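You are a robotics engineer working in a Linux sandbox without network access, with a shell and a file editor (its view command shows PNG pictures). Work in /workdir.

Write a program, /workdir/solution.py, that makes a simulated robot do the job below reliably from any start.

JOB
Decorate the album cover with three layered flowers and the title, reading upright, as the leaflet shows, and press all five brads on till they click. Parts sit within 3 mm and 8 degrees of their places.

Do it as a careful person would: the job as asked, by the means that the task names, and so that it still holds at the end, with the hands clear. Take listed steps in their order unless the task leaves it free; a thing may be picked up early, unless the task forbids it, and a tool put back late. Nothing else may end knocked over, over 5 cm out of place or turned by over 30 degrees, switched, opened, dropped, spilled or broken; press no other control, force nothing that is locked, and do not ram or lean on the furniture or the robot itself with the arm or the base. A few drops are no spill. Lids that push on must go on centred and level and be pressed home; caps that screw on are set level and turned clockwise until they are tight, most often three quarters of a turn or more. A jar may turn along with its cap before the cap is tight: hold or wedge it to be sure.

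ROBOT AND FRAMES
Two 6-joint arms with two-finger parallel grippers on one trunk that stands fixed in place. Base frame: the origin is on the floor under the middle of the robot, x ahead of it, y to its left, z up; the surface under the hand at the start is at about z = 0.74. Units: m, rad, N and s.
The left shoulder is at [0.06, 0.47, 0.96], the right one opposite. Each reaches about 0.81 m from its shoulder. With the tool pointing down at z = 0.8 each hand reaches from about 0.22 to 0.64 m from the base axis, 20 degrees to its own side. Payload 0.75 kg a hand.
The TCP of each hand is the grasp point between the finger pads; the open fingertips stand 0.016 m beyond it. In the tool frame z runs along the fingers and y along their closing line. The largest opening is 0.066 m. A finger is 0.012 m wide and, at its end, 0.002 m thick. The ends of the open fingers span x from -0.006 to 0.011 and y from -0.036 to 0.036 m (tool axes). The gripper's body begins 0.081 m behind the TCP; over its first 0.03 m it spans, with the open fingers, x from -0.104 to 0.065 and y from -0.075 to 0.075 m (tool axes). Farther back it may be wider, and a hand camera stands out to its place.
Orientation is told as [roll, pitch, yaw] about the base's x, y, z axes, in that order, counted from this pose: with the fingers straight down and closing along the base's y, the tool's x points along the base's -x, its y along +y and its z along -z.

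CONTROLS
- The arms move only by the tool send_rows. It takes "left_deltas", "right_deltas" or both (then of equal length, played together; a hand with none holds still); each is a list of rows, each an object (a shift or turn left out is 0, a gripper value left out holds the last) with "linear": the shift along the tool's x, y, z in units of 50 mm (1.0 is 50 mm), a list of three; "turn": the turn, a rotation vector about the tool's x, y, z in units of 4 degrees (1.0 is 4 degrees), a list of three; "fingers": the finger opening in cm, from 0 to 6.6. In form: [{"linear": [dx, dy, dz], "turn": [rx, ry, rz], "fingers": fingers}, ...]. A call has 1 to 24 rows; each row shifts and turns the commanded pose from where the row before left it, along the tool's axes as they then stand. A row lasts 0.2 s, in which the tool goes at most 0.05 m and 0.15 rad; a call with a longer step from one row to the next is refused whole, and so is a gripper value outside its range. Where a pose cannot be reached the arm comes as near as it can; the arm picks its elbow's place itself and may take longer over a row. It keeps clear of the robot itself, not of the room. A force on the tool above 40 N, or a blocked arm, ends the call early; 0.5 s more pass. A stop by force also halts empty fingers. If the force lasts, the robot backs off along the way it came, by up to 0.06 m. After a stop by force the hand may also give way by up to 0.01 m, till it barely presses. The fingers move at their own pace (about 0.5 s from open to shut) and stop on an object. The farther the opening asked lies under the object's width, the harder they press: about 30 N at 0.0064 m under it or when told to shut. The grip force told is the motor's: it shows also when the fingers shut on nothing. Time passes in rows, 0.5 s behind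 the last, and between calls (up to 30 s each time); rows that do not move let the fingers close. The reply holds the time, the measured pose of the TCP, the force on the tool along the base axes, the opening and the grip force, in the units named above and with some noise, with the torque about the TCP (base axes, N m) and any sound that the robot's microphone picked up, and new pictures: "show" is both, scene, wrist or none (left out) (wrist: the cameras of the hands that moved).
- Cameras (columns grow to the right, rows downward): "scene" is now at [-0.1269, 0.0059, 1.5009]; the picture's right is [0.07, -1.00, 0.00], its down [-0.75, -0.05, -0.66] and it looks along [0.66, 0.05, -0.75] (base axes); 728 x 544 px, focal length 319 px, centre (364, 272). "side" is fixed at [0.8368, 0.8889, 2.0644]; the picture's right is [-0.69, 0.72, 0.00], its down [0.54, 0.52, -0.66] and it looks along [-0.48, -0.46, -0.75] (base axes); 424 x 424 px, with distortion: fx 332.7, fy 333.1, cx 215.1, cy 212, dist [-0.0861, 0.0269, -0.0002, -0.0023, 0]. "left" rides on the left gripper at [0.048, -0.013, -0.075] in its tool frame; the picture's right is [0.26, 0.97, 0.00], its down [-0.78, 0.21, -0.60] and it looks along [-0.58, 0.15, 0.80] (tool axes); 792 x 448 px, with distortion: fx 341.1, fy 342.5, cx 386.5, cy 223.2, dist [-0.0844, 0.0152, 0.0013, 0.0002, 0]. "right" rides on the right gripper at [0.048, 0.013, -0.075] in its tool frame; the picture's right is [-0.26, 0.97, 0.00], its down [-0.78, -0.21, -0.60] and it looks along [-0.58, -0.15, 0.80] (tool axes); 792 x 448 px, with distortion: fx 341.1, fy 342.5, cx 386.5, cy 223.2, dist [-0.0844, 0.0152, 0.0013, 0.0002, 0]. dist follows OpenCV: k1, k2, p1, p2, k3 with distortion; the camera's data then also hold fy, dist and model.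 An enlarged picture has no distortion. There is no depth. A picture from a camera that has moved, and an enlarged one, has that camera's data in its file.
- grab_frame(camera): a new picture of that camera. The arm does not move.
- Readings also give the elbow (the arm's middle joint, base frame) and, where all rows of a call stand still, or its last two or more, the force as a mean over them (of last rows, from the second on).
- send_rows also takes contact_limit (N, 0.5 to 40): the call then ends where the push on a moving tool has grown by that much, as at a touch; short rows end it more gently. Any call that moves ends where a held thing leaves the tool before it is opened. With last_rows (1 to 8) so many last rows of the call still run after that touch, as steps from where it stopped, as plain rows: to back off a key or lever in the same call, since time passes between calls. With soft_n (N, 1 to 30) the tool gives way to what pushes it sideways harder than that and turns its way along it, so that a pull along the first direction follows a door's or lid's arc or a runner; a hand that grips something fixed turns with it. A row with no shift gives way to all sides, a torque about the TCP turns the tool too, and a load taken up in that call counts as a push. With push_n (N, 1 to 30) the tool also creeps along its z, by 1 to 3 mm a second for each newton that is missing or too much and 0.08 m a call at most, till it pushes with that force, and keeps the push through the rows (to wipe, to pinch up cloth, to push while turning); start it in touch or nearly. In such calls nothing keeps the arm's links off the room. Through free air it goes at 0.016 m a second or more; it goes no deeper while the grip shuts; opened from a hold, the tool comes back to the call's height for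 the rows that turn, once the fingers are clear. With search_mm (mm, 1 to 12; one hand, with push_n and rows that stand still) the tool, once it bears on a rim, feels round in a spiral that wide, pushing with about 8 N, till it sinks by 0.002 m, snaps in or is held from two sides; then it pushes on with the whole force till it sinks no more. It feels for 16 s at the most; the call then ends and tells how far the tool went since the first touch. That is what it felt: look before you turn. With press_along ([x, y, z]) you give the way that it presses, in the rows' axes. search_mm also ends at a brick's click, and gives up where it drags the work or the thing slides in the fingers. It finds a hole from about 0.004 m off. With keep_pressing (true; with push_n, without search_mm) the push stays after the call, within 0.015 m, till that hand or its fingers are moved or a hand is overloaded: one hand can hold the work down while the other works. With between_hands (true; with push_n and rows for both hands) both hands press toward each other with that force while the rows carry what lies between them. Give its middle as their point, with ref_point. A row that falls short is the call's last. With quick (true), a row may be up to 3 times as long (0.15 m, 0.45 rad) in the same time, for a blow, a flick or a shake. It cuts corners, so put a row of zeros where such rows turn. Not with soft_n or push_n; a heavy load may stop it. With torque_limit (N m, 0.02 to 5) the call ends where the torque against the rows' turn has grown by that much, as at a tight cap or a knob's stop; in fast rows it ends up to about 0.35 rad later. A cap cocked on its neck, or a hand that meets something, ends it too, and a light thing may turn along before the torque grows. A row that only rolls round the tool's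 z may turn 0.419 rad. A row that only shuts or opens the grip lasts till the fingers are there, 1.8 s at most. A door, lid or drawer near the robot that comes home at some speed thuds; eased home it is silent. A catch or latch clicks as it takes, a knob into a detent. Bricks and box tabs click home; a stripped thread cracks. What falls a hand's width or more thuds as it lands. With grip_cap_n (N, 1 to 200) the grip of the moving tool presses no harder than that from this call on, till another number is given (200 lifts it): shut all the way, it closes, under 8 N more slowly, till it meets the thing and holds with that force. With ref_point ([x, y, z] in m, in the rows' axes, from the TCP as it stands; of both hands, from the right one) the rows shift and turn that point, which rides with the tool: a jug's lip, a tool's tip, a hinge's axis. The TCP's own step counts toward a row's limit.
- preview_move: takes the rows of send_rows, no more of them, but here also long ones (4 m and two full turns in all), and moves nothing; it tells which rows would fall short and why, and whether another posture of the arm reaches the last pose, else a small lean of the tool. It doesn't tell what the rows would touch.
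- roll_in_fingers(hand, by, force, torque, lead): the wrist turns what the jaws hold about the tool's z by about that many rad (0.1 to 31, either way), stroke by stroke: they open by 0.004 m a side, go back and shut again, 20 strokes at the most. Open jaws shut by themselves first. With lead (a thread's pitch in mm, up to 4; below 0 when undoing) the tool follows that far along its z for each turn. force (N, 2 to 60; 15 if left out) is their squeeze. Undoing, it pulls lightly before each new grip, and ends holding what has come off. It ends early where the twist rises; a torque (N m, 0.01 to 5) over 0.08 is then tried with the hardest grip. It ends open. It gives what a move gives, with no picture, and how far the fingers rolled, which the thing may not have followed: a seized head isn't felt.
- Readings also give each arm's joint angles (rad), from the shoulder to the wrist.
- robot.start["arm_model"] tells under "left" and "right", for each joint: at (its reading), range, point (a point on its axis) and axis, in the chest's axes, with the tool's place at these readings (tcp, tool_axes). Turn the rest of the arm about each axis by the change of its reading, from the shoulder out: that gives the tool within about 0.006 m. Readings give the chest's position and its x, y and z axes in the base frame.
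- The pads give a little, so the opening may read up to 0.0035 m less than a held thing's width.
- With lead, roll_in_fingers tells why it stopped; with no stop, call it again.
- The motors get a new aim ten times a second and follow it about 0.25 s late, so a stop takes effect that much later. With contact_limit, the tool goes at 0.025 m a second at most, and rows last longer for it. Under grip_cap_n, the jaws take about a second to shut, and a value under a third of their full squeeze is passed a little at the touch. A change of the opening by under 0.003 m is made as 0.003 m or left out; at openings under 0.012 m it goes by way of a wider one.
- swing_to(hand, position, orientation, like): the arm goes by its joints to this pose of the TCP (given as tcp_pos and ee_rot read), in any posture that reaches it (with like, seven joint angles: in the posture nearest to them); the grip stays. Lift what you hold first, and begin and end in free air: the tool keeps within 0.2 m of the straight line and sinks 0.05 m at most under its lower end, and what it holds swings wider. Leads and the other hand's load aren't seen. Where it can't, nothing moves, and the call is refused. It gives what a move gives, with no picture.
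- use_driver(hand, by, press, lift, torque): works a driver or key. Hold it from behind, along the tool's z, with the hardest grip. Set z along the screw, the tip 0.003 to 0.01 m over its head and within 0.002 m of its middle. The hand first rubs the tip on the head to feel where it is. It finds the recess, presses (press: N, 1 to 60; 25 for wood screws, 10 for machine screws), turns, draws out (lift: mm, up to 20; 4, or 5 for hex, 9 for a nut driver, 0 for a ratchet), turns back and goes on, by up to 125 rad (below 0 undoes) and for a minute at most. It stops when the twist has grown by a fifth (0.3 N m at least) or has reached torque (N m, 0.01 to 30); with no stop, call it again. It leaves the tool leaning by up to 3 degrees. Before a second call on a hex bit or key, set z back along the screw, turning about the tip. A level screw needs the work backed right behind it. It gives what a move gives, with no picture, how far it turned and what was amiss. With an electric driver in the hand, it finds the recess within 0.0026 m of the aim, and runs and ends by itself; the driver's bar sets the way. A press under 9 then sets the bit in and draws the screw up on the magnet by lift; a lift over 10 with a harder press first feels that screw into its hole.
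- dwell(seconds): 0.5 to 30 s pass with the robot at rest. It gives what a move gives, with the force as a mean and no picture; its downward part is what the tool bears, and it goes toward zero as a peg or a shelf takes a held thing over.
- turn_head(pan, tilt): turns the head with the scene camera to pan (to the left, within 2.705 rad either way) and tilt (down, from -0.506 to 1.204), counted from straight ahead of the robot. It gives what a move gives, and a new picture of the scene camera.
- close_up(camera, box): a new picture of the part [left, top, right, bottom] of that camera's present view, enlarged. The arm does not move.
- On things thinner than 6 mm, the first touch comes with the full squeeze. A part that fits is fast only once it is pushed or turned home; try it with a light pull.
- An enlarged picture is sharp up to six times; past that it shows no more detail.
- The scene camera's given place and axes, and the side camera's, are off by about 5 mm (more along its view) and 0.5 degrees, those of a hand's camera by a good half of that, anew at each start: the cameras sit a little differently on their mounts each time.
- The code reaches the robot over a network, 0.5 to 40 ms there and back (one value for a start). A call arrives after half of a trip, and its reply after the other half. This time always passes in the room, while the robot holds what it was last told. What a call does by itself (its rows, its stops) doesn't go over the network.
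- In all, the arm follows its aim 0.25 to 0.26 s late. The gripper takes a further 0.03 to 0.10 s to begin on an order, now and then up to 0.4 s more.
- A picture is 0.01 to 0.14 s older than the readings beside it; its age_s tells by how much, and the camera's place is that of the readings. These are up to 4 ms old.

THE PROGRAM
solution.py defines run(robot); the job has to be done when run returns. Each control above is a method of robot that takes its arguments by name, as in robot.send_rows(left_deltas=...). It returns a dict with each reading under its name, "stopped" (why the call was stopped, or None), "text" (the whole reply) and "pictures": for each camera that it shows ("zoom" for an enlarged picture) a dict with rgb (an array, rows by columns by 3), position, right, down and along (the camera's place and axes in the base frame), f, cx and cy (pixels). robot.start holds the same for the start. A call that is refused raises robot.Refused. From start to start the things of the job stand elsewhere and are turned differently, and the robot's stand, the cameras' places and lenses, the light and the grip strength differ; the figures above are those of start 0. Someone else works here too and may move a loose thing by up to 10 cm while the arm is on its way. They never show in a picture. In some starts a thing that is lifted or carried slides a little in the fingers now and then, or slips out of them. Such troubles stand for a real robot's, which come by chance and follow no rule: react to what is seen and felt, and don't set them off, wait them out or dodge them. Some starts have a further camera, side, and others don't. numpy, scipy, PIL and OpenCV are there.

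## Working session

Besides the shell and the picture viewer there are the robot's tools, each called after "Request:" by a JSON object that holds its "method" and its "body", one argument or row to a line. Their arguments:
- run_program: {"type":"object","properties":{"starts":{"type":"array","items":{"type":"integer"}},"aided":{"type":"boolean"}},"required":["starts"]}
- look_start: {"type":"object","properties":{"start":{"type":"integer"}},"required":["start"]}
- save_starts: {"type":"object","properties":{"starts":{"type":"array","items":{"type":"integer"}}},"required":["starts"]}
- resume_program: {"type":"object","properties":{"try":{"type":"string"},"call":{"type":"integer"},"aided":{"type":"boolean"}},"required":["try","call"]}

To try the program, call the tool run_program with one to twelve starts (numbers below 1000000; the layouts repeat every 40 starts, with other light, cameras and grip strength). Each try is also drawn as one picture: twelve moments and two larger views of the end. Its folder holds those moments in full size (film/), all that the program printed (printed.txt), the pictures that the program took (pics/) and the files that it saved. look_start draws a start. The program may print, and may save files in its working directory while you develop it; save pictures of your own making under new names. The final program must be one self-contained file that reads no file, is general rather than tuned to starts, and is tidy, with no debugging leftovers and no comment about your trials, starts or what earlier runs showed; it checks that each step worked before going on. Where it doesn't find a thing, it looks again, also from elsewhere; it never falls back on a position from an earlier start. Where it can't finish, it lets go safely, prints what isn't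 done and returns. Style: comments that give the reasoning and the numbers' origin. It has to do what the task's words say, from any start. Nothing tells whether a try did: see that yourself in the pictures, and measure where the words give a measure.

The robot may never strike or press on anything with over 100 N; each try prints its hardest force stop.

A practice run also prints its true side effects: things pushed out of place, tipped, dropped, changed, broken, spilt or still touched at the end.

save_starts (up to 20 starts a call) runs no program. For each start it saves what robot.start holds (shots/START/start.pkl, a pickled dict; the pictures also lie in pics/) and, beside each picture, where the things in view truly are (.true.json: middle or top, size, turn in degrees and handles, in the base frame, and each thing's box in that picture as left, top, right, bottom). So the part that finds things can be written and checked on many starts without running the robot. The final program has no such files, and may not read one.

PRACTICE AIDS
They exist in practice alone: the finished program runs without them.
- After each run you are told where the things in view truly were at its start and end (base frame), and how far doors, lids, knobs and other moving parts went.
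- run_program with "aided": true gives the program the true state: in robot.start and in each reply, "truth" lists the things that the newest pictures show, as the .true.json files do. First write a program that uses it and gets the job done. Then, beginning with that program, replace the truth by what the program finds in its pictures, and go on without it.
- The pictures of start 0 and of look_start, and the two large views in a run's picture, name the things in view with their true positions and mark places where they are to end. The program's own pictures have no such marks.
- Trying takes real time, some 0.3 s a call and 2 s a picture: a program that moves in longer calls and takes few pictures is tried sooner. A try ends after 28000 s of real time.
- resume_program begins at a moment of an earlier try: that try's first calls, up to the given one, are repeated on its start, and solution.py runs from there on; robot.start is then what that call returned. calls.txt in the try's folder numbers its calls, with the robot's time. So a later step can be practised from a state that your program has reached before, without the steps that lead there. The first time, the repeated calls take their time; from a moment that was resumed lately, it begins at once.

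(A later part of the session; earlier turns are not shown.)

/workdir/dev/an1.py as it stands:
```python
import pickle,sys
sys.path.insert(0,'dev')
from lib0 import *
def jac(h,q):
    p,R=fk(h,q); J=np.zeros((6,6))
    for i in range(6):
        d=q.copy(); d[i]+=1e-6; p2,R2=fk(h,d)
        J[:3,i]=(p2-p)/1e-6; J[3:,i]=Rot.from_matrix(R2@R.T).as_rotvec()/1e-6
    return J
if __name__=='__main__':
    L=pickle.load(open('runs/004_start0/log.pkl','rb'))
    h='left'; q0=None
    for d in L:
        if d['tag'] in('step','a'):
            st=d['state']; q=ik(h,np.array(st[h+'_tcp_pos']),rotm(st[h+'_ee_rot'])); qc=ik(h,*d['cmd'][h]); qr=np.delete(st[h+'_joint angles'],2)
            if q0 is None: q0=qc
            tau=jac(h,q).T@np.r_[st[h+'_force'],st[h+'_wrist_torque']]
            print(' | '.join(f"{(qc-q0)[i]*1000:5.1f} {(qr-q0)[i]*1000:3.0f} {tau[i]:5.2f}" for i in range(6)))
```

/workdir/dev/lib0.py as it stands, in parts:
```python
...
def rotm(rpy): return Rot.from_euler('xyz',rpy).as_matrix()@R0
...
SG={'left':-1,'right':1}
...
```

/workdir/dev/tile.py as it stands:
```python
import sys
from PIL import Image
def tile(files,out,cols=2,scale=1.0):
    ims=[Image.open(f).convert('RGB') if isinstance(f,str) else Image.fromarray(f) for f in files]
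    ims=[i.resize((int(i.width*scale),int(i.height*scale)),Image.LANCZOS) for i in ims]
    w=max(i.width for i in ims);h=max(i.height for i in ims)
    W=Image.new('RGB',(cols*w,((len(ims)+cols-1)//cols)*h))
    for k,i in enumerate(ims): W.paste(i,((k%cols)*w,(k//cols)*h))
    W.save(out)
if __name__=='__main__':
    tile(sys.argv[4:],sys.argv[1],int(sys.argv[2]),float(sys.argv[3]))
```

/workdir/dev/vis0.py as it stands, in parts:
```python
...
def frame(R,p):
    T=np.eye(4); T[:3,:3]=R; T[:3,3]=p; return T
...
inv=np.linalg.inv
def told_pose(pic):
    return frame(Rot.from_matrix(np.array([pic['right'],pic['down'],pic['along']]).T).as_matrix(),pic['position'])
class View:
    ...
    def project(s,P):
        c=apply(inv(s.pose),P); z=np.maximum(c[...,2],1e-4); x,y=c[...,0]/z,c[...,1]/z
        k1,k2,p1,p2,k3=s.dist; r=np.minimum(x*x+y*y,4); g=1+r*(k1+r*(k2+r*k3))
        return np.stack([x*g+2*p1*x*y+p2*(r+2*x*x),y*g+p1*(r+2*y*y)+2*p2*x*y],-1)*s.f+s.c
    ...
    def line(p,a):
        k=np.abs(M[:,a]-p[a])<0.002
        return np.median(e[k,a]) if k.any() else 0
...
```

View /workdir/view/a.png

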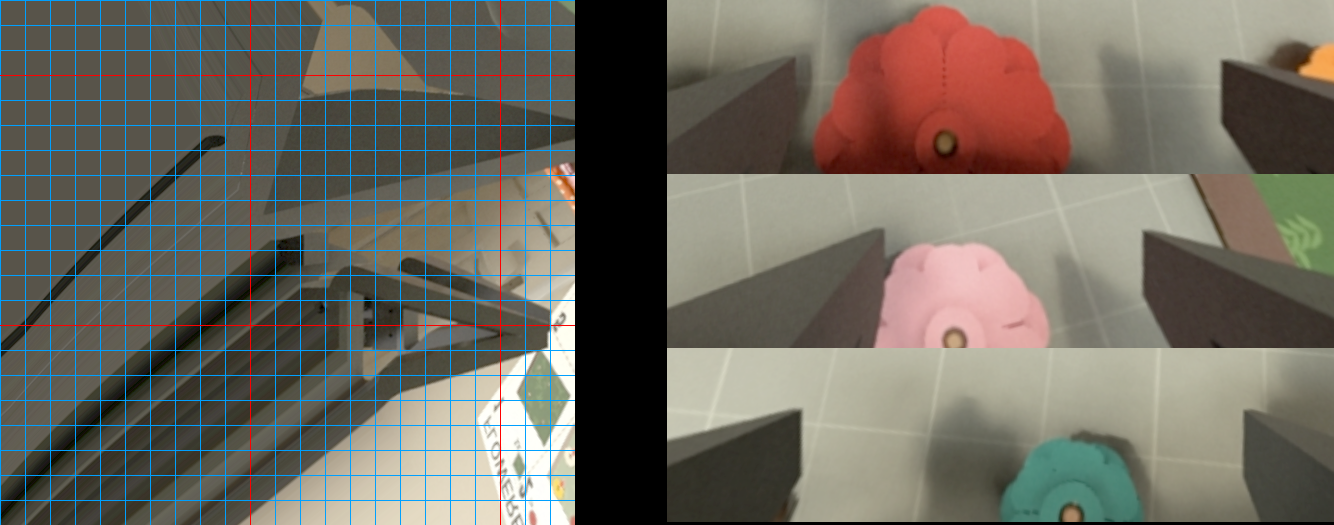

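```bash
cd /workdir; df -h . | tail -1; du -sh runs; rm runs/005_start0/log.pkl; cat > dev/an9.py <<'E'
exec(open('dev/lib0.py').read()); exec(open('dev/vis0.py').read())
import sys; sys.path.insert(0,'dev')
from tile import tile
from scipy.optimize import minimize
from scipy.ndimage import map_coordinates
def XX(pic,st,h): return inv(frame(rotm(st[h+'_ee_rot']),st[h+'_tcp_pos']))@told_pose(pic)
def lines(w,g):
    wid,th,top,out,bot=g; Ls=[]
    for s in(-1,1):
        y=s*w/2; A=np.array([wid,y,0]); Bc=np.array([0,y,0]); Cc=A+[0,s*th,0]
        Ls+=[(A,Bc),(Cc,Cc+.02*np.array([top,s*out,-1])),(Bc,Bc+.015*np.array([-bot,0,-1]))]
    return Ls
def grads(v,s):
    g=cv2.GaussianBlur(v.rgb.astype(np.float32).mean(2),(0,0),s); return np.gradient(g)
def score(v,G,w,g,t,cap=1e9):
    S=0
    for a,b in lines(w,g):
        uv=v.project(t+a+(b-a)*np.linspace(.05,.95,20)[:,None]); d=uv[-1]-uv[0]; n=np.array([-d[1],d[0]])/np.linalg.norm(d)
        e=map_coordinates(G[1],uv[:,::-1].T,order=1)*n[0]+map_coordinates(G[0],uv[:,::-1].T,order=1)*n[1]; S+=np.sqrt(np.abs(e)).mean()
    return S
g0=np.array([.010,.0013,.3,.42,.29]); res={h:[] for h in SG}; data=[]
for s in range(0,40,2):
    st=pickle.load(open(f'shots/{s}/start.pkl','rb'))
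    for h in SG:
        pic=st['pictures'][h]; v=View(pic,XX(pic,st,h)); w=st[h+'_width']; G=grads(v,2.)
        best=max(((score(v,G,w,g0,np.array([x,y,z])),x,y,z) for x in np.arange(-.008,.0061,.001) for y in np.arange(-.005,.0051,.001) for z in (.014,.017,.02)))
        G=grads(v,1.); r=minimize(lambda t:-score(v,G,w,g0,t/1000),np.array(best[1:])*1000,method='Powell',options={'xtol':.01,'direc':np.eye(3)*.3})
        res[h].append(np.r_[r.x,-r.fun]); data.append((v,G,w,r.x/1000))
for h in SG: A=np.array(res[h]); print(h,np.median(A,0),A.std(0)); print(A.round(1).T)
L=pickle.load(open('runs/009_start0/log.pkl','rb')); d=[d for d in L if d['tag']=='fingers'][0]
pic=d['pictures']['zoom']; v=View(pic,XX(pic,d['state'],'left')); G=grads(v,2.); w=d['state']['left_width']
sc=np.r_[1e-3,1e-3,1e-3,1e-3,1e-3,.05,.05]
f=lambda x:(np.r_[g0[0]+x[3]*sc[3],g0[1]+x[4]*sc[4],.3,g0[3]+x[5]*sc[5],g0[4]+x[6]*sc[6]],res['left'][0][:3]/1000+[-.0013,.0009,-.0005]+x[:3]*1e-3)
r=minimize(lambda x:-score(v,G,w,*f(x)),np.zeros(7),method='Nelder-Mead',options={'initial_simplex':np.vstack([np.zeros(7),np.eye(7)*.4]),'maxfev':3000}); print(f(r.x),r.fun)
im=(255*(pic['rgb']/255.)**.6).astype(np.uint8)
for a,b in lines(w,f(r.x)[0]): cv2.line(im,*[tuple(v.project(p+f(r.x)[1]).round().astype(int).tolist()) for p in(a,b)],(255,0,0),1)
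tile([im],'view/a.png',1)
E
python3 dev/an9.py
```

```text
/dev/vda        252G  2.0G   80G   3% /
353M	runs
left [-1.9308782  -0.02071631 17.56220837 23.31516309] [2.63116322 1.7025944  2.59851779 2.10408395]
[[ 2.6 -3.3 -5.6  2.2  0.2 -1.8 -2.7 -4.   0.5  0.6 -2.1 -0.5  1.7 -1.2 -4.2 -2.9 -6.8 -3.5 -3.9  1.8]
 [ 1.1  0.3 -2.1 -3.1 -1.3  2.9  3.6 -1.6 -0.4  0.3  0.6 -1.2 -0.9 -0.4 -1.6 -1.1  2.3  0.7  2.   0.9]
 [19.6 20.6 17.3 13.6 19.1 20.3 21.3 17.5 17.6 20.6 14.8 15.6 17.7 13.9 17.5 21.1 17.3 15.4 20.9 13.2]
 [20.5 21.9 26.7 21.1 24.3 23.8 23.  20.  23.7 23.9 25.4 28.7 24.3 20.9 25.8 23.2 23.4 22.6 22.3 22.3]]
right [-1.55942205 -0.61493109 14.77757891 25.21745387] [1.54165651 2.16075174 2.40282444 3.30193964]
[[-1.4 -1.   0.2 -0.1 -1.2 -1.8 -3.5 -2.2 -3.3  1.2 -2.5  1.9 -1.5 -1.1 -4.  -3.9 -0.8 -2.5 -1.7 -2.6]
 [ 2.4  1.4 -1.  -0.2  0.  -1.7 -1.9 -1.3 -3.1  3.5  1.8  1.2 -2.8 -4.8  0.6 -2.6  2.5 -2.  -0.1 -2.7]
 [15.3 13.2  9.  17.5 14.  16.7 17.7 13.3 16.6 13.8 13.7 16.4 19.4 13.6 13.  16.9 13.2 14.2 16.8 18.6]
 [21.8 25.1 16.4 28.2 26.3 23.6 21.2 26.  28.7 23.5 26.4 23.  25.4 26.1 21.6 30.3 26.7 25.4 18.8 22.1]]
(array([0.00997535, 0.00033145, 0.3       , 0.34075381, 0.1509832 ]), array([-0.00156668,  0.00228799,  0.01897405])) -14.921123396338107
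```

View /workdir/view/a.png

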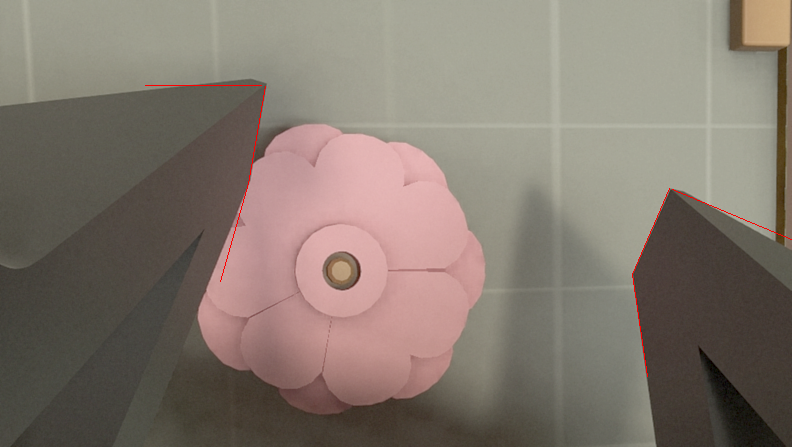

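```bash
cd /workdir; ls; ls dev view runs; cat dev/lib0.py; cat dev/vis0.py
```

```text
dev
pics
runs
shots
solution.py
start0
view
dev:
an1.py
an2.py
an3.py
an4.py
an5.py
an6.py
an7.py
an8.py
an9.py
lib0.py
map0.pkl
ortho.py
plot.py
show.py
summ.py
summ2.py
tile.py
vis0.py

runs:
003_start0
004_start0
005_start0
006_start0
007_start0
008_start0
009_start0

view:
a.png
b.png
import numpy as np, pickle, time
from scipy.spatial.transform import Rotation as Rot
from PIL import Image
R0=np.diag([-1.,1,-1])
def rotm(rpy): return Rot.from_euler('xyz',rpy).as_matrix()@R0
def Rx(a): c,s=np.cos(a),np.sin(a); return np.array([[1,0,0],[0,c,-s],[0,s,c]])
def Ry(a): c,s=np.cos(a),np.sin(a); return np.array([[c,0,s],[0,1,0],[-s,0,c]])
def Rz(a): c,s=np.cos(a),np.sin(a); return np.array([[c,-s,0],[s,c,0],[0,0,1]])
C=np.array([[0,0,1.],[0,1,0],[-1,0,0]])
SG={'left':-1,'right':1}
L1,L2,L3,E0=0.30585,0.3,0.19974,1.3748
def fk(h,q):
    s=SG[h]; A=Rz(s*q[0]); p=np.array([0.0602,-s*0.47,0.9599])+A@Ry(q[1]-E0)@[L1,0,0]
    A=A@Ry(q[1]+q[2]-np.pi/2); p=p+A@[L2,0,0]
    A=A@Rx(s*q[3])@Ry(q[4])@Rx(s*q[5])
    return p+A@[L3,0,0],A@C
def ik(h,p,R):
    s=SG[h]; w=p-R[:,2]*L3-np.array([0.0602,-s*0.47,0.9599])
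    a=np.arctan2(w[1],w[0]); r=np.hypot(w[0],w[1]); d=np.linalg.norm(w)
    if d>L1+L2: return None
    bend=np.arccos((d*d-L1*L1-L2*L2)/(2*L1*L2))
    el=np.arctan2(w[2],r)+np.arctan2(L2*np.sin(bend),L1+L2*np.cos(bend))
    q1=E0-el; pitch=bend-el; q2=pitch+np.pi/2-q1
    M=(Rz(a)@Ry(pitch)).T@R@C.T
    return np.array([s*a,q1,q2,s*np.arctan2(M[1,0],-M[2,0]),np.arccos(M[0,0]),s*np.arctan2(M[0,1],M[0,2])])
def ori(head,tilt,top=True):
    R=Rz(np.radians(head))@Ry(-np.radians(tilt))@R0
    return R@Rz(np.pi) if top else R
class Bot:
    def __init__(s,robot):
        s.r=robot; s.last=robot.start; s.log=[]
        s.cmd={h:s.pose(h) for h in SG}
    def pose(s,h): return np.array(s.last[h+'_tcp_pos']),rotm(s.last[h+'_ee_rot'])
    def q(s,h): return np.delete(np.array(s.last[h+'_joint angles']),2)
    def rec(s,tag,r):
        d={k:v for k,v in r.items() if k not in('arm_model',)}; d['tag']=tag; d['cmd']=dict(s.cmd); d['state']={k:v for k,v in s.last.items() if k not in('pictures','text','arm_model')}
        s.log.append(d); return r
    def rows(s,h,poses,fingers=None,tag='move',**kw):
        out=[]
        for p,R in poses:
            p0,Rc=s.cmd[h]
            row={'linear':(Rc.T@(p-p0)/0.05).tolist(),'turn':(Rot.from_matrix(Rc.T@R).as_rotvec()/np.radians(4)).tolist()}
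            if fingers is not None: row['fingers']=fingers*100
            out.append(row); s.cmd[h]=(np.array(p),R)
        for i in range(0,len(out),24):
            s.last=s.r.send_rows(**{h+'_deltas':out[i:i+24]},**kw); s.rec(tag,s.last)
            if s.last['stopped']: print('STOP',s.last['stopped'])
        return s.last
    def line(s,h,p,R=None,step=0.04,hold=0,**kw):
        p0,Ra=s.cmd[h]; R=Ra if R is None else R; p=np.array(p,float)
        v=Rot.from_matrix(Ra.T@R).as_rotvec()
        n=int(max(1,np.ceil(np.linalg.norm(p-p0)/step),np.ceil(np.linalg.norm(v)/0.14)))
        return s.rows(h,[(p0+(p-p0)*k/n,Ra@Rot.from_rotvec(v*k/n).as_matrix()) for k in list(range(1,n+1))+[n]*hold],**kw)
    def joint(s,h,p,R,**kw):
        qa=ik(h,*s.cmd[h]); qb=ik(h,np.array(p,float),R)
        print(h,'goal q',qb.round(2))
        n=2
        while True:
            P=[fk(h,qa+(qb-qa)*k/n) for k in range(n+1)]
            if all(np.linalg.norm(a[0]-b[0])<0.045 and Rot.from_matrix(a[1].T@b[1]).magnitude()<0.145 for a,b in zip(P,P[1:])): break
            n+=1
        return s.rows(h,P[1:],**kw)
    def grab(s,cam,tag=''): return s.rec(tag,s.r.grab_frame(camera=cam))['pictures'][cam]
    def zoom(s,cam,box,tag=''): return s.rec(tag,s.r.close_up(camera=cam,box=[int(round(b)) for b in box]))['pictures']['zoom']
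    def err(s,h):
        p,R=s.pose(h); pc,Rc=s.cmd[h]
        return ((p-pc)*1000).round(1),np.degrees(Rot.from_matrix(R@Rc.T).as_rotvec()).round(2),((ik(h,p,R)-ik(h,pc,Rc))*1000).round(1),s.last[h+'_force']
    def save(s): pickle.dump(s.log,open('log.pkl','wb'))
def proj(pic,p):
    d=np.array(p)-pic['position']
    return np.array([pic['cx']+pic['f']*(d@pic['right'])/(d@pic['along']),pic['cy']+pic['f']*(d@pic['down'])/(d@pic['along'])])
np.set_printoptions(suppress=True,linewidth=200)
import cv2
def frame(R,p):
    T=np.eye(4); T[:3,:3]=R; T[:3,3]=p; return T
def apply(T,P): return np.asarray(P)@T[:3,:3].T+T[:3,3]
inv=np.linalg.inv
def told_pose(pic):
    return frame(Rot.from_matrix(np.array([pic['right'],pic['down'],pic['along']]).T).as_matrix(),pic['position'])
class View:
    def __init__(s,pic,pose):
        s.rgb=pic['rgb']; s.pose=pose
        s.f=np.array([pic['f'],pic.get('fy',pic['f'])]); s.c=np.array([pic['cx'],pic['cy']])-0.5
        s.dist=np.array(pic.get('dist',np.zeros(5)),float)
    def project(s,P):
        c=apply(inv(s.pose),P); z=np.maximum(c[...,2],1e-4); x,y=c[...,0]/z,c[...,1]/z
        k1,k2,p1,p2,k3=s.dist; r=np.minimum(x*x+y*y,4); g=1+r*(k1+r*(k2+r*k3))
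        return np.stack([x*g+2*p1*x*y+p2*(r+2*x*x),y*g+p1*(r+2*y*y)+2*p2*x*y],-1)*s.f+s.c
    def ray(s,uv):
        K=np.array([[s.f[0],0,s.c[0]],[0,s.f[1],s.c[1]],[0,0,1]])
        n=cv2.undistortPointsIter(np.array(uv,float).reshape(-1,1,2),K,s.dist,None,None,(1,30,0)).reshape(-1,2)
        return np.c_[n,np.ones(len(n))]@s.pose[:3,:3].T
    def onplane(s,uv,z):
        d=s.ray(uv); o=s.pose[:3,3]; return o+d*((z-o[2])/d[:,2:3])
    def inside(s,P,m=0):
        uv=s.project(P); h,w=s.rgb.shape[:2]
        return (uv[...,0]>m)&(uv[...,0]<w-1-m)&(uv[...,1]>m)&(uv[...,1]<h-1-m)
    def sample(s,P,img=None):
        uv=s.project(P).astype(np.float32)
        return cv2.remap(s.rgb if img is None else img,uv[...,0],uv[...,1],cv2.INTER_LINEAR,borderMode=cv2.BORDER_REPLICATE)
def lattice(c,n,res):
    k=-np.arange(-n,n+1)*res
    return np.stack([*np.meshgrid(k,k,indexing='ij'),np.zeros((2*n+1,2*n+1))],-1)+c
RES=0.0004; HALF=18
def relief(im):
    g=np.log(im.astype(np.float32)@np.float32([.4,.5,.1])+8)
    return np.clip(cv2.GaussianBlur(g,(0,0),0.7)-cv2.GaussianBlur(g,(0,0),3),-0.12,0.12)
def peak(m):
    i,j=np.unravel_index(m.argmax(),m.shape)
    if not(0<i<m.shape[0]-1 and 0<j<m.shape[1]-1): return None,0
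    sub=lambda a,b,c:0.5*(a-c)/(a-2*b+c-1e-9)
    return np.array([i+sub(*m[i-1:i+2,j]),j+sub(*m[i,j-1:j+2])])-(np.array(m.shape)-1)/2,m[i,j]
PITCH=0.02542; COVER=np.array([0.04,0,0.003])
def grid_marks(x0=0.0,y0=0.0):
    k=np.exp(-0.5*(np.arange(-HALF,HALF+1)/1.2)**2); t=np.maximum(k[:,None],k[None]).astype(np.float32)
    t=t-cv2.GaussianBlur(t,(0,0),3)
    P=[np.array([x0+i*PITCH,y0+j*PITCH,0]) for i in range(-7,8) for j in range(-14,15)]
    return [(p,t) for p in P if abs(p[0])<0.157 and abs(p[1])<0.335 and np.abs(p-COVER)[:2].max()>0.113]
def matches(v,marks,reach,thr=0.5):
    out=[]; n=HALF+int(reach/RES)+1
    ok=v.inside(np.array([m[0] for m in marks]),8)
    for (p,t),o in zip(marks,ok):
        if not o: continue
        d,sc=peak(cv2.matchTemplate(relief(v.sample(lattice(p,n,RES))),t,cv2.TM_CCOEFF_NORMED))
        if sc>thr: out.append(np.r_[p,apply(inv(v.pose),p-np.r_[d*RES,0]),sc])
    return np.array(out).reshape(-1,7)
def nudge(T,x): return frame(Rot.from_rotvec(x[3:]).as_matrix()@T[:3,:3],T[:3,3]+x[:3])
def resid(T,M):
    d=M[:,3:6]@T[:3,:3].T; o=T[:3,3]
    return (o+d*((M[:,2]-o[2])/d[:,2])[:,None]-M[:,:3])[:,:2]
def fit_pose(T,M,scale):
    for sc in np.geomspace(scale,0.0002,10):
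        r=resid(T,M); w=1/(1+(r**2).sum(1)/sc**2)
        J=np.stack([(resid(nudge(T,e*1e-6),M)-r)/1e-6 for e in np.eye(6)],-1)
        A=np.vstack([(J*w[:,None,None]).reshape(-1,6)/sc,np.diag([1/.02]*3+[1/.1]*3)])
        T=nudge(T,np.linalg.lstsq(A,np.r_[-(r*w[:,None]).ravel()/sc,np.zeros(6)],rcond=None)[0])
    return T,np.linalg.norm(resid(T,M),axis=1)
def register(views,marks,reaches=(0.01,0.002)):
    for reach in reaches:
        M=np.vstack([matches(v,marks,reach) for v in views])
        if len(M)<5: return None,M
        T,r=fit_pose(views[0].pose,M,reach)
        for v in views: v.pose=T
    return r,M
def cover_marks(views):
    out=[]
    for x in np.arange(-0.094,0.095,0.0094):
        for y in np.arange(-0.094,0.095,0.0094):
            p=COVER+[x,y,0]
            v=max(views,key=lambda v:-np.abs((v.project(p)-[364,272])/[364,272]).max())
            t=relief(v.sample(lattice(p,HALF+8,RES)))[8:-8,8:-8]
            rgb=v.sample(lattice(p,HALF,RES)).astype(float)
            gy,gx=np.gradient(t); e=np.linalg.eigvalsh(np.cov(gx.ravel(),gy.ravel()))[0]**.5
            if e>0.01 and (rgb[...,1]>rgb[...,0]*1.08).mean()>0.995: out.append((p,t))
    return out
def build_map(pics,B):
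    V=[View(p,inv(B)@told_pose(p)) for p in pics]
    marks=grid_marks(0.0008,-0.0127)
    r,M=register(V,marks,(0.01,0.002))
    e=resid(V[0].pose,M)[r<0.001]; M=M[r<0.001]
    def line(p,a):
        k=np.abs(M[:,a]-p[a])<0.002
        return np.median(e[k,a]) if k.any() else 0
    marks=[(p+[line(p,0),line(p,1),0],t) for p,t in marks]
    return V,marks+cover_marks(V)
```

```bash
cd /workdir; cat solution.py | tail -120; cat dev/an2.py | head -60; cat dev/an9.py
```

```text
        c=apply(inv(s.pose),P); z=np.maximum(c[...,2],1e-4); x,y=c[...,0]/z,c[...,1]/z
        k1,k2,p1,p2,k3=s.dist; r=np.minimum(x*x+y*y,4); g=1+r*(k1+r*(k2+r*k3))
        return np.stack([x*g+2*p1*x*y+p2*(r+2*x*x),y*g+p1*(r+2*y*y)+2*p2*x*y],-1)*s.f+s.c
    def ray(s,uv):
        K=np.array([[s.f[0],0,s.c[0]],[0,s.f[1],s.c[1]],[0,0,1]])
        n=cv2.undistortPointsIter(np.array(uv,float).reshape(-1,1,2),K,s.dist,None,None,(1,30,0)).reshape(-1,2)
        return np.c_[n,np.ones(len(n))]@s.pose[:3,:3].T
    def onplane(s,uv,z):
        d=s.ray(uv); o=s.pose[:3,3]; return o+d*((z-o[2])/d[:,2:3])
    def inside(s,P,m=0):
        uv=s.project(P); h,w=s.rgb.shape[:2]
        return (uv[...,0]>m)&(uv[...,0]<w-1-m)&(uv[...,1]>m)&(uv[...,1]<h-1-m)
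    def sample(s,P,img=None):
        uv=s.project(P).astype(np.float32)
        return cv2.remap(s.rgb if img is None else img,uv[...,0],uv[...,1],cv2.INTER_LINEAR,borderMode=cv2.BORDER_REPLICATE)
def lattice(c,n,res):
    k=-np.arange(-n,n+1)*res
    return np.stack([*np.meshgrid(k,k,indexing='ij'),np.zeros((2*n+1,2*n+1))],-1)+c
RES=0.0004; HALF=18
def relief(im):
    g=np.log(im.astype(np.float32)@np.float32([.4,.5,.1])+8)
    return np.clip(cv2.GaussianBlur(g,(0,0),0.7)-cv2.GaussianBlur(g,(0,0),3),-0.12,0.12)
def peak(m):
    i,j=np.unravel_index(m.argmax(),m.shape)
    if not(0<i<m.shape[0]-1 and 0<j<m.shape[1]-1): return None,0
    sub=lambda a,b,c:0.5*(a-c)/(a-2*b+c-1e-9)
    return np.array([i+sub(*m[i-1:i+2,j]),j+sub(*m[i,j-1:j+2])])-(np.array(m.shape)-1)/2,m[i,j]
PITCH=0.02542; COVER=np.array([0.04,0,0.003])
def grid_marks(x0=0.0,y0=0.0):
    k=np.exp(-0.5*(np.arange(-HALF,HALF+1)/1.2)**2); t=np.maximum(k[:,None],k[None]).astype(np.float32)
    t=t-cv2.GaussianBlur(t,(0,0),3)
    P=[np.array([x0+i*PITCH,y0+j*PITCH,0]) for i in range(-7,8) for j in range(-14,15)]
    return [(p,t) for p in P if abs(p[0])<0.157 and abs(p[1])<0.335 and np.abs(p-COVER)[:2].max()>0.113]
def matches(v,marks,reach,thr=0.5):
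    out=[]; n=HALF+int(reach/RES)+1
    ok=v.inside(np.array([m[0] for m in marks]),8)
    for (p,t),o in zip(marks,ok):
        if not o: continue
        d,sc=peak(cv2.matchTemplate(relief(v.sample(lattice(p,n,RES))),t,cv2.TM_CCOEFF_NORMED))
        if sc>thr: out.append(np.r_[p,apply(inv(v.pose),p-np.r_[d*RES,0]),sc])
    return np.array(out).reshape(-1,7)
def nudge(T,x): return frame(Rot.from_rotvec(x[3:]).as_matrix()@T[:3,:3],T[:3,3]+x[:3])
def resid(T,M):
    d=M[:,3:6]@T[:3,:3].T; o=T[:3,3]
    return (o+d*((M[:,2]-o[2])/d[:,2])[:,None]-M[:,:3])[:,:2]
def fit_pose(T,M,scale):
    for sc in np.geomspace(scale,0.0002,10):
        r=resid(T,M); w=1/(1+(r**2).sum(1)/sc**2)
        J=np.stack([(resid(nudge(T,e*1e-6),M)-r)/1e-6 for e in np.eye(6)],-1)
        A=np.vstack([(J*w[:,None,None]).reshape(-1,6)/sc,np.diag([1/.02]*3+[1/.1]*3)])
        T=nudge(T,np.linalg.lstsq(A,np.r_[-(r*w[:,None]).ravel()/sc,np.zeros(6)],rcond=None)[0])
    return T,np.linalg.norm(resid(T,M),axis=1)
def register(views,marks,reaches=(0.01,0.002)):
    for reach in reaches:
        M=np.vstack([matches(v,marks,reach) for v in views])
        if len(M)<5: return None,M
        T,r=fit_pose(views[0].pose,M,reach)
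        for v in views: v.pose=T
    return r,M
def cover_marks(views):
    out=[]
    for x in np.arange(-0.094,0.095,0.0094):
        for y in np.arange(-0.094,0.095,0.0094):
            p=COVER+[x,y,0]
            v=max(views,key=lambda v:-np.abs((v.project(p)-[364,272])/[364,272]).max())
            t=relief(v.sample(lattice(p,HALF+8,RES)))[8:-8,8:-8]
            rgb=v.sample(lattice(p,HALF,RES)).astype(float)
            gy,gx=np.gradient(t); e=np.linalg.eigvalsh(np.cov(gx.ravel(),gy.ravel()))[0]**.5
            if e>0.01 and (rgb[...,1]>rgb[...,0]*1.08).mean()>0.995: out.append((p,t))
    return out
def build_map(pics,B):
    V=[View(p,inv(B)@told_pose(p)) for p in pics]
    marks=grid_marks(0.0008,-0.0127)
    r,M=register(V,marks,(0.01,0.002))
    e=resid(V[0].pose,M)[r<0.001]; M=M[r<0.001]
    def line(p,a):
        k=np.abs(M[:,a]-p[a])<0.002
        return np.median(e[k,a]) if k.any() else 0
    marks=[(p+[line(p,0),line(p,1),0],t) for p,t in marks]
    return V,marks+cover_marks(V)
def run(robot):
    b=Bot(robot); t0=time.time()
    B=np.array([0.465,0.03,0.758]); TB=frame(np.eye(3),B)
    b.joint('left',[0.3,0.4,0.95],ori(0,10))
    b.joint('right',[0.3,-0.4,0.95],ori(0,10))
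    pic=robot.start['pictures']['scene']; pics=[]
    for y in (0.23,0,-0.23):
        for x in (-0.07,0.07):
            c=proj(pic,B+[x,y,0]); pics.append(b.zoom('scene',[c[0]-60,c[1]-45,c[0]+60,c[1]+45],'map'))
    V,marks=build_map(pics,frame(np.eye(3),[0.465,0.0235,0.758]))
    corr={}
    def look(h):
        pic=b.grab(h,'cal'); T0=inv(TB)@told_pose(pic); first=h not in corr
        v=View(pic,T0@corr.get(h,np.eye(4)))
        r,M=register([v],[m for m in marks if m[0][2]>0 or not first],(0.03,0.004,0.002) if first else (0.011,0.003,0.002))
        if r is not None:
            corr[h]=inv(T0)@v.pose; b.log[-1]['seen']=v.pose
            print(h,len(r),(r<3e-4).sum(),((v.pose[:3,3]-T0[:3,3])*1000).round(1),np.degrees(Rot.from_matrix(v.pose[:3,:3]@T0[:3,:3].T).as_rotvec()).round(2))
        return v
    def z(h,v,p,tag,w=66):
        c=v.project(np.array(p)); c=np.clip(c,[w,w*.566],[792-w,448-w*.566]); b.zoom(h,[c[0]-w,c[1]-w*.566,c[0]+w,c[1]+w*.566],tag); b.log[-1]['seen']=v.pose
    h='left'
    for p,hd,t,zz in (([.089,.044,.1],-20,32,None),([.089,.044,.055],-20,32,[.089,.044,.015]),([-.012,-.008,.06],-25,32,None),([-.1,0,.06],-25,30,None),([-.115,0,.06],0,30,None),([-.1,.09,.06],0,20,None),([-.1,.175,.06],-15,30,[-.1,.175,.016]),([-.1,.265,.06],-15,30,[-.1,.265,.016]),([0,.265,.06],0,20,None),([.08,.265,.06],0,30,None),([.08,.175,.06],-15,30,None)):
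        b.line(h,B+p,ori(hd,t),hold=2); v=look(h)
        if zz: z(h,v,zz,'top',66 if zz[1]<.2 else 140)
    for w in (0.04,0.02,0.0,0.03):
        b.line(h,b.cmd[h][0],fingers=w,hold=2); look(h); b.zoom(h,[250,100,500,241],'fingers')
    b.line(h,[0.3,0.4,0.95],ori(0,10))
    h='right'
    for p,hd,t,zz in (([.07,-.05,.1],20,32,None),([-.012,-.082,.06],20,32,None),([-.1,-.1,.06],20,30,None),([-.073,-.209,.06],20,30,[-.073,-.209,.008]),([-.1,-.25,.06],0,30,[-.1,-.25,.016]),([0,-.25,.06],0,20,None),([.08,-.25,.06],10,30,None),([.17,-.215,.05],15,25,[.184,-.215,-.008]),([.08,-.17,.06],15,30,None)):
        b.line(h,B+p,ori(hd,t),hold=2); v=look(h)
        if zz: z(h,v,zz,'top')
    b.line(h,B+[0,-.15,.2],ori(20,10)); b.joint(h,B+[0,-.15,.2],ori(45,10,False)); del corr[h]
    b.line(h,B+[-.02,-.06,.08],ori(45,25,False),hold=2); look(h)
    b.line(h,B+[.07,-.07,.05],ori(45,45,False),hold=2); v=look(h); z(h,v,[.093,-.055,.012],'side')
    b.line(h,B+[-.03,-.1,.05],ori(45,45,False),hold=2); v=look(h); z(h,v,[-.012,-.082,.008],'side')
    b.line('left',B+[.04,.0,.08],ori(-35,30),hold=2); look('left'); v=look(h); z(h,v,[.04,0,.075],'finger',130)
    b.line(h,B+[-.04,-.2,.05],ori(45,45,False),hold=2); v=look(h); z(h,v,[-.017,-.181,.005],'side')
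    b.line(h,B+[-.06,-.3,.045],ori(45,45,False),hold=2); v=look(h); z(h,v,[-.01,-.25,.01],'side');  z(h,v,[.08,-.25,.01],'side'); z(h,v,[.112,-.186,.005],'side')
    b.save()
import pickle,sys
sys.path.insert(0,'dev')
from lib0 import *
from an1 import jac
from plot import panel
from tile import tile
def fine(h,st):
    q=np.delete(st[h+'_joint angles'],2); p,R=fk(h,q); J=jac(h,q)
    r=np.r_[np.array(st[h+'_tcp_pos'])-p,Rot.from_matrix(rotm(st[h+'_ee_rot'])@R.T).as_rotvec()]
    w=np.r_[[1/1e-4]*3,[1/4e-4]*3]
    A=np.vstack([J*w[:,None],np.eye(6)/8e-4]); return q+np.linalg.lstsq(A,np.r_[r*w,np.zeros(6)],rcond=None)[0]
if __name__=='__main__':
    L=pickle.load(open('runs/005_start0/log.pkl','rb')); h='left'; ims=[]
    for j in range(6):
        D=[d for d in L if d['tag']==f'j{j}']
        qc=np.array([ik(h,*d['cmd'][h]) for d in D]); q=np.array([fine(h,d['state']) for d in D]); q0=qc[-1]
        n=np.arange(len(D))
        ims.append(panel([(n,(q-q0)[:,k]*1000) for k in range(6)]+[(n,(qc-q0)[:,j]*1000)],f'j{j}',600,420))
    tile(ims,'view/a.png',3)
exec(open('dev/lib0.py').read()); exec(open('dev/vis0.py').read())
import sys; sys.path.insert(0,'dev')
from tile import tile
from scipy.optimize import minimize
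from scipy.ndimage import map_coordinates
def XX(pic,st,h): return inv(frame(rotm(st[h+'_ee_rot']),st[h+'_tcp_pos']))@told_pose(pic)
def lines(w,g):
    wid,th,top,out,bot=g; Ls=[]
    for s in(-1,1):
        y=s*w/2; A=np.array([wid,y,0]); Bc=np.array([0,y,0]); Cc=A+[0,s*th,0]
        Ls+=[(A,Bc),(Cc,Cc+.02*np.array([top,s*out,-1])),(Bc,Bc+.015*np.array([-bot,0,-1]))]
    return Ls
def grads(v,s):
    g=cv2.GaussianBlur(v.rgb.astype(np.float32).mean(2),(0,0),s); return np.gradient(g)
def score(v,G,w,g,t,cap=1e9):
    S=0
    for a,b in lines(w,g):
        uv=v.project(t+a+(b-a)*np.linspace(.05,.95,20)[:,None]); d=uv[-1]-uv[0]; n=np.array([-d[1],d[0]])/np.linalg.norm(d)
        e=map_coordinates(G[1],uv[:,::-1].T,order=1)*n[0]+map_coordinates(G[0],uv[:,::-1].T,order=1)*n[1]; S+=np.sqrt(np.abs(e)).mean()
    return S
g0=np.array([.010,.0013,.3,.42,.29]); res={h:[] for h in SG}; data=[]
for s in range(0,40,2):
    st=pickle.load(open(f'shots/{s}/start.pkl','rb'))
    for h in SG:
        pic=st['pictures'][h]; v=View(pic,XX(pic,st,h)); w=st[h+'_width']; G=grads(v,2.)
        best=max(((score(v,G,w,g0,np.array([x,y,z])),x,y,z) for x in np.arange(-.008,.0061,.001) for y in np.arange(-.005,.0051,.001) for z in (.014,.017,.02)))
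        G=grads(v,1.); r=minimize(lambda t:-score(v,G,w,g0,t/1000),np.array(best[1:])*1000,method='Powell',options={'xtol':.01,'direc':np.eye(3)*.3})
        res[h].append(np.r_[r.x,-r.fun]); data.append((v,G,w,r.x/1000))
for h in SG: A=np.array(res[h]); print(h,np.median(A,0),A.std(0)); print(A.round(1).T)
L=pickle.load(open('runs/009_start0/log.pkl','rb')); d=[d for d in L if d['tag']=='fingers'][0]
pic=d['pictures']['zoom']; v=View(pic,XX(pic,d['state'],'left')); G=grads(v,2.); w=d['state']['left_width']
sc=np.r_[1e-3,1e-3,1e-3,1e-3,1e-3,.05,.05]
f=lambda x:(np.r_[g0[0]+x[3]*sc[3],g0[1]+x[4]*sc[4],.3,g0[3]+x[5]*sc[5],g0[4]+x[6]*sc[6]],res['left'][0][:3]/1000+[-.0013,.0009,-.0005]+x[:3]*1e-3)
r=minimize(lambda x:-score(v,G,w,*f(x)),np.zeros(7),method='Nelder-Mead',options={'initial_simplex':np.vstack([np.zeros(7),np.eye(7)*.4]),'maxfev':3000}); print(f(r.x),r.fun)
im=(255*(pic['rgb']/255.)**.6).astype(np.uint8)
for a,b in lines(w,f(r.x)[0]): cv2.line(im,*[tuple(v.project(p+f(r.x)[1]).round().astype(int).tolist()) for p in(a,b)],(255,0,0),1)
tile([im],'view/a.png',1)
```

View /workdir/start0/pics/000_scene.png

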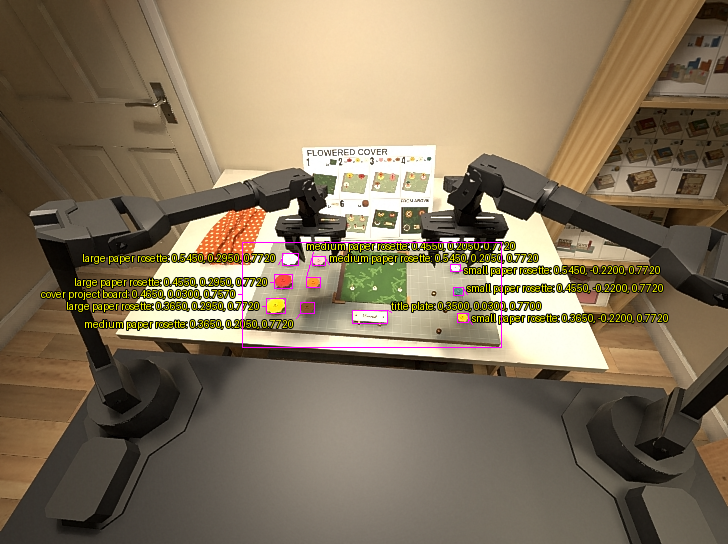

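```bash
cd /workdir; cat dev/tile.py; ls runs/009_start0/pics | head -100 | tr '\n' ' '; python -c "
import pickle,sys
sys.path.insert(0,'dev')
from tile import tile
L=pickle.load(open('runs/009_start0/log.pkl','rb'))
print([(i,d['tag']) for i,d in enumerate(L) if d.get('pictures')])
ims=[list(d['pictures'].values())[0]['rgb'] for d in L if d['tag']=='map']
tile(ims,'view/a.png',2,0.9)
ims=[list(d['pictures'].values())[0]['rgb'] for d in L if d['tag']in('top','fingers')]
tile(ims,'view/b.png',3,0.65)
"
```

```text
import sys
from PIL import Image
def tile(files,out,cols=2,scale=1.0):
    ims=[Image.open(f).convert('RGB') if isinstance(f,str) else Image.fromarray(f) for f in files]
    ims=[i.resize((int(i.width*scale),int(i.height*scale)),Image.LANCZOS) for i in ims]
    w=max(i.width for i in ims);h=max(i.height for i in ims)
    W=Image.new('RGB',(cols*w,((len(ims)+cols-1)//cols)*h))
    for k,i in enumerate(ims): W.paste(i,((k%cols)*w,(k//cols)*h))
    W.save(out)
if __name__=='__main__':
    tile(sys.argv[4:],sys.argv[1],int(sys.argv[2]),float(sys.argv[3]))
000_left.json 000_left.png 000_right.json 000_right.png 000_scene.json 000_scene.png 000_side.json 000_side.png 005_zoom.json 005_zoom.png 006_zoom.json 006_zoom.png 007_zoom.json 007_zoom.png 008_zoom.json 008_zoom.png 009_zoom.json 009_zoom.png 010_zoom.json 010_zoom.png 013_left.json 013_left.png 015_left.json 015_left.png 016_zoom.json 016_zoom.png 018_left.json 018_left.png 021_left.json 021_left.png 023_left.json 023_left.png 026_left.json 026_left.png 028_left.json 028_left.png 029_zoom.json 029_zoom.png 031_left.json 031_left.png 032_zoom.json 032_zoom.png 035_left.json 035_left.png 037_left.json 037_left.png 039_left.json 039_left.png 042_left.json 042_left.png 043_zoom.json 043_zoom.png 045_left.json 045_left.png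 046_zoom.json 046_zoom.png 048_left.json 048_left.png 049_zoom.json 049_zoom.png 052_left.json 052_left.png 053_zoom.json 053_zoom.png 057_right.json 057_right.png 059_right.json 059_right.png 061_right.json 061_right.png 064_right.json 064_right.png 065_zoom.json 065_zoom.png 067_right.json 067_right.png 068_zoom.json 068_zoom.png 070_right.json 070_right.png 073_right.json 073_right.png 075_right.json 075_right.png 076_zoom.json 076_zoom.png 078_right.json 078_right.png 084_right.json 084_right.png 086_right.json 086_right.png 087_zoom.json 087_zoom.png 089_right.json 089_right.png 090_zoom.json 090_zoom.png 093_left.json 093_left.png [(2, 'map'), (3, 'map'), (4, 'map'), (5, 'map'), (6, 'map'), (7, 'map'), (9, 'cal'), (11, 'cal'), (12, 'top'), (14, 'cal'), (16, 'cal'), (18, 'cal'), (20, 'cal'), (22, 'cal'), (23, 'top'), (25, 'cal'), (26, 'top'), (28, 'cal'), (30, 'cal'), (32, 'cal'), (34, 'cal'), (35, 'fingers'), (37, 'cal'), (38, 'fingers'), (40, 'cal'), (41, 'fingers'), (43, 'cal'), (44, 'fingers'), (47, 'cal'), (49, 'cal'), (51, 'cal'), (53, 'cal'), (54, 'top'), (56, 'cal'), (57, 'top'), (59, 'cal'), (61, 'cal'), (63, 'cal'), (64, 'top'), (66, 'cal'), (70, 'cal'), (72, 'cal'), (73, 'side'), (75, 'cal'), (76, 'side'), (78, 'cal'), (79, 'cal'), (80, 'finger'), (82, 'cal'), (83, 'side'), (85, 'cal'), (86, 'side'), (87, 'side'), (88, 'side')]
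```

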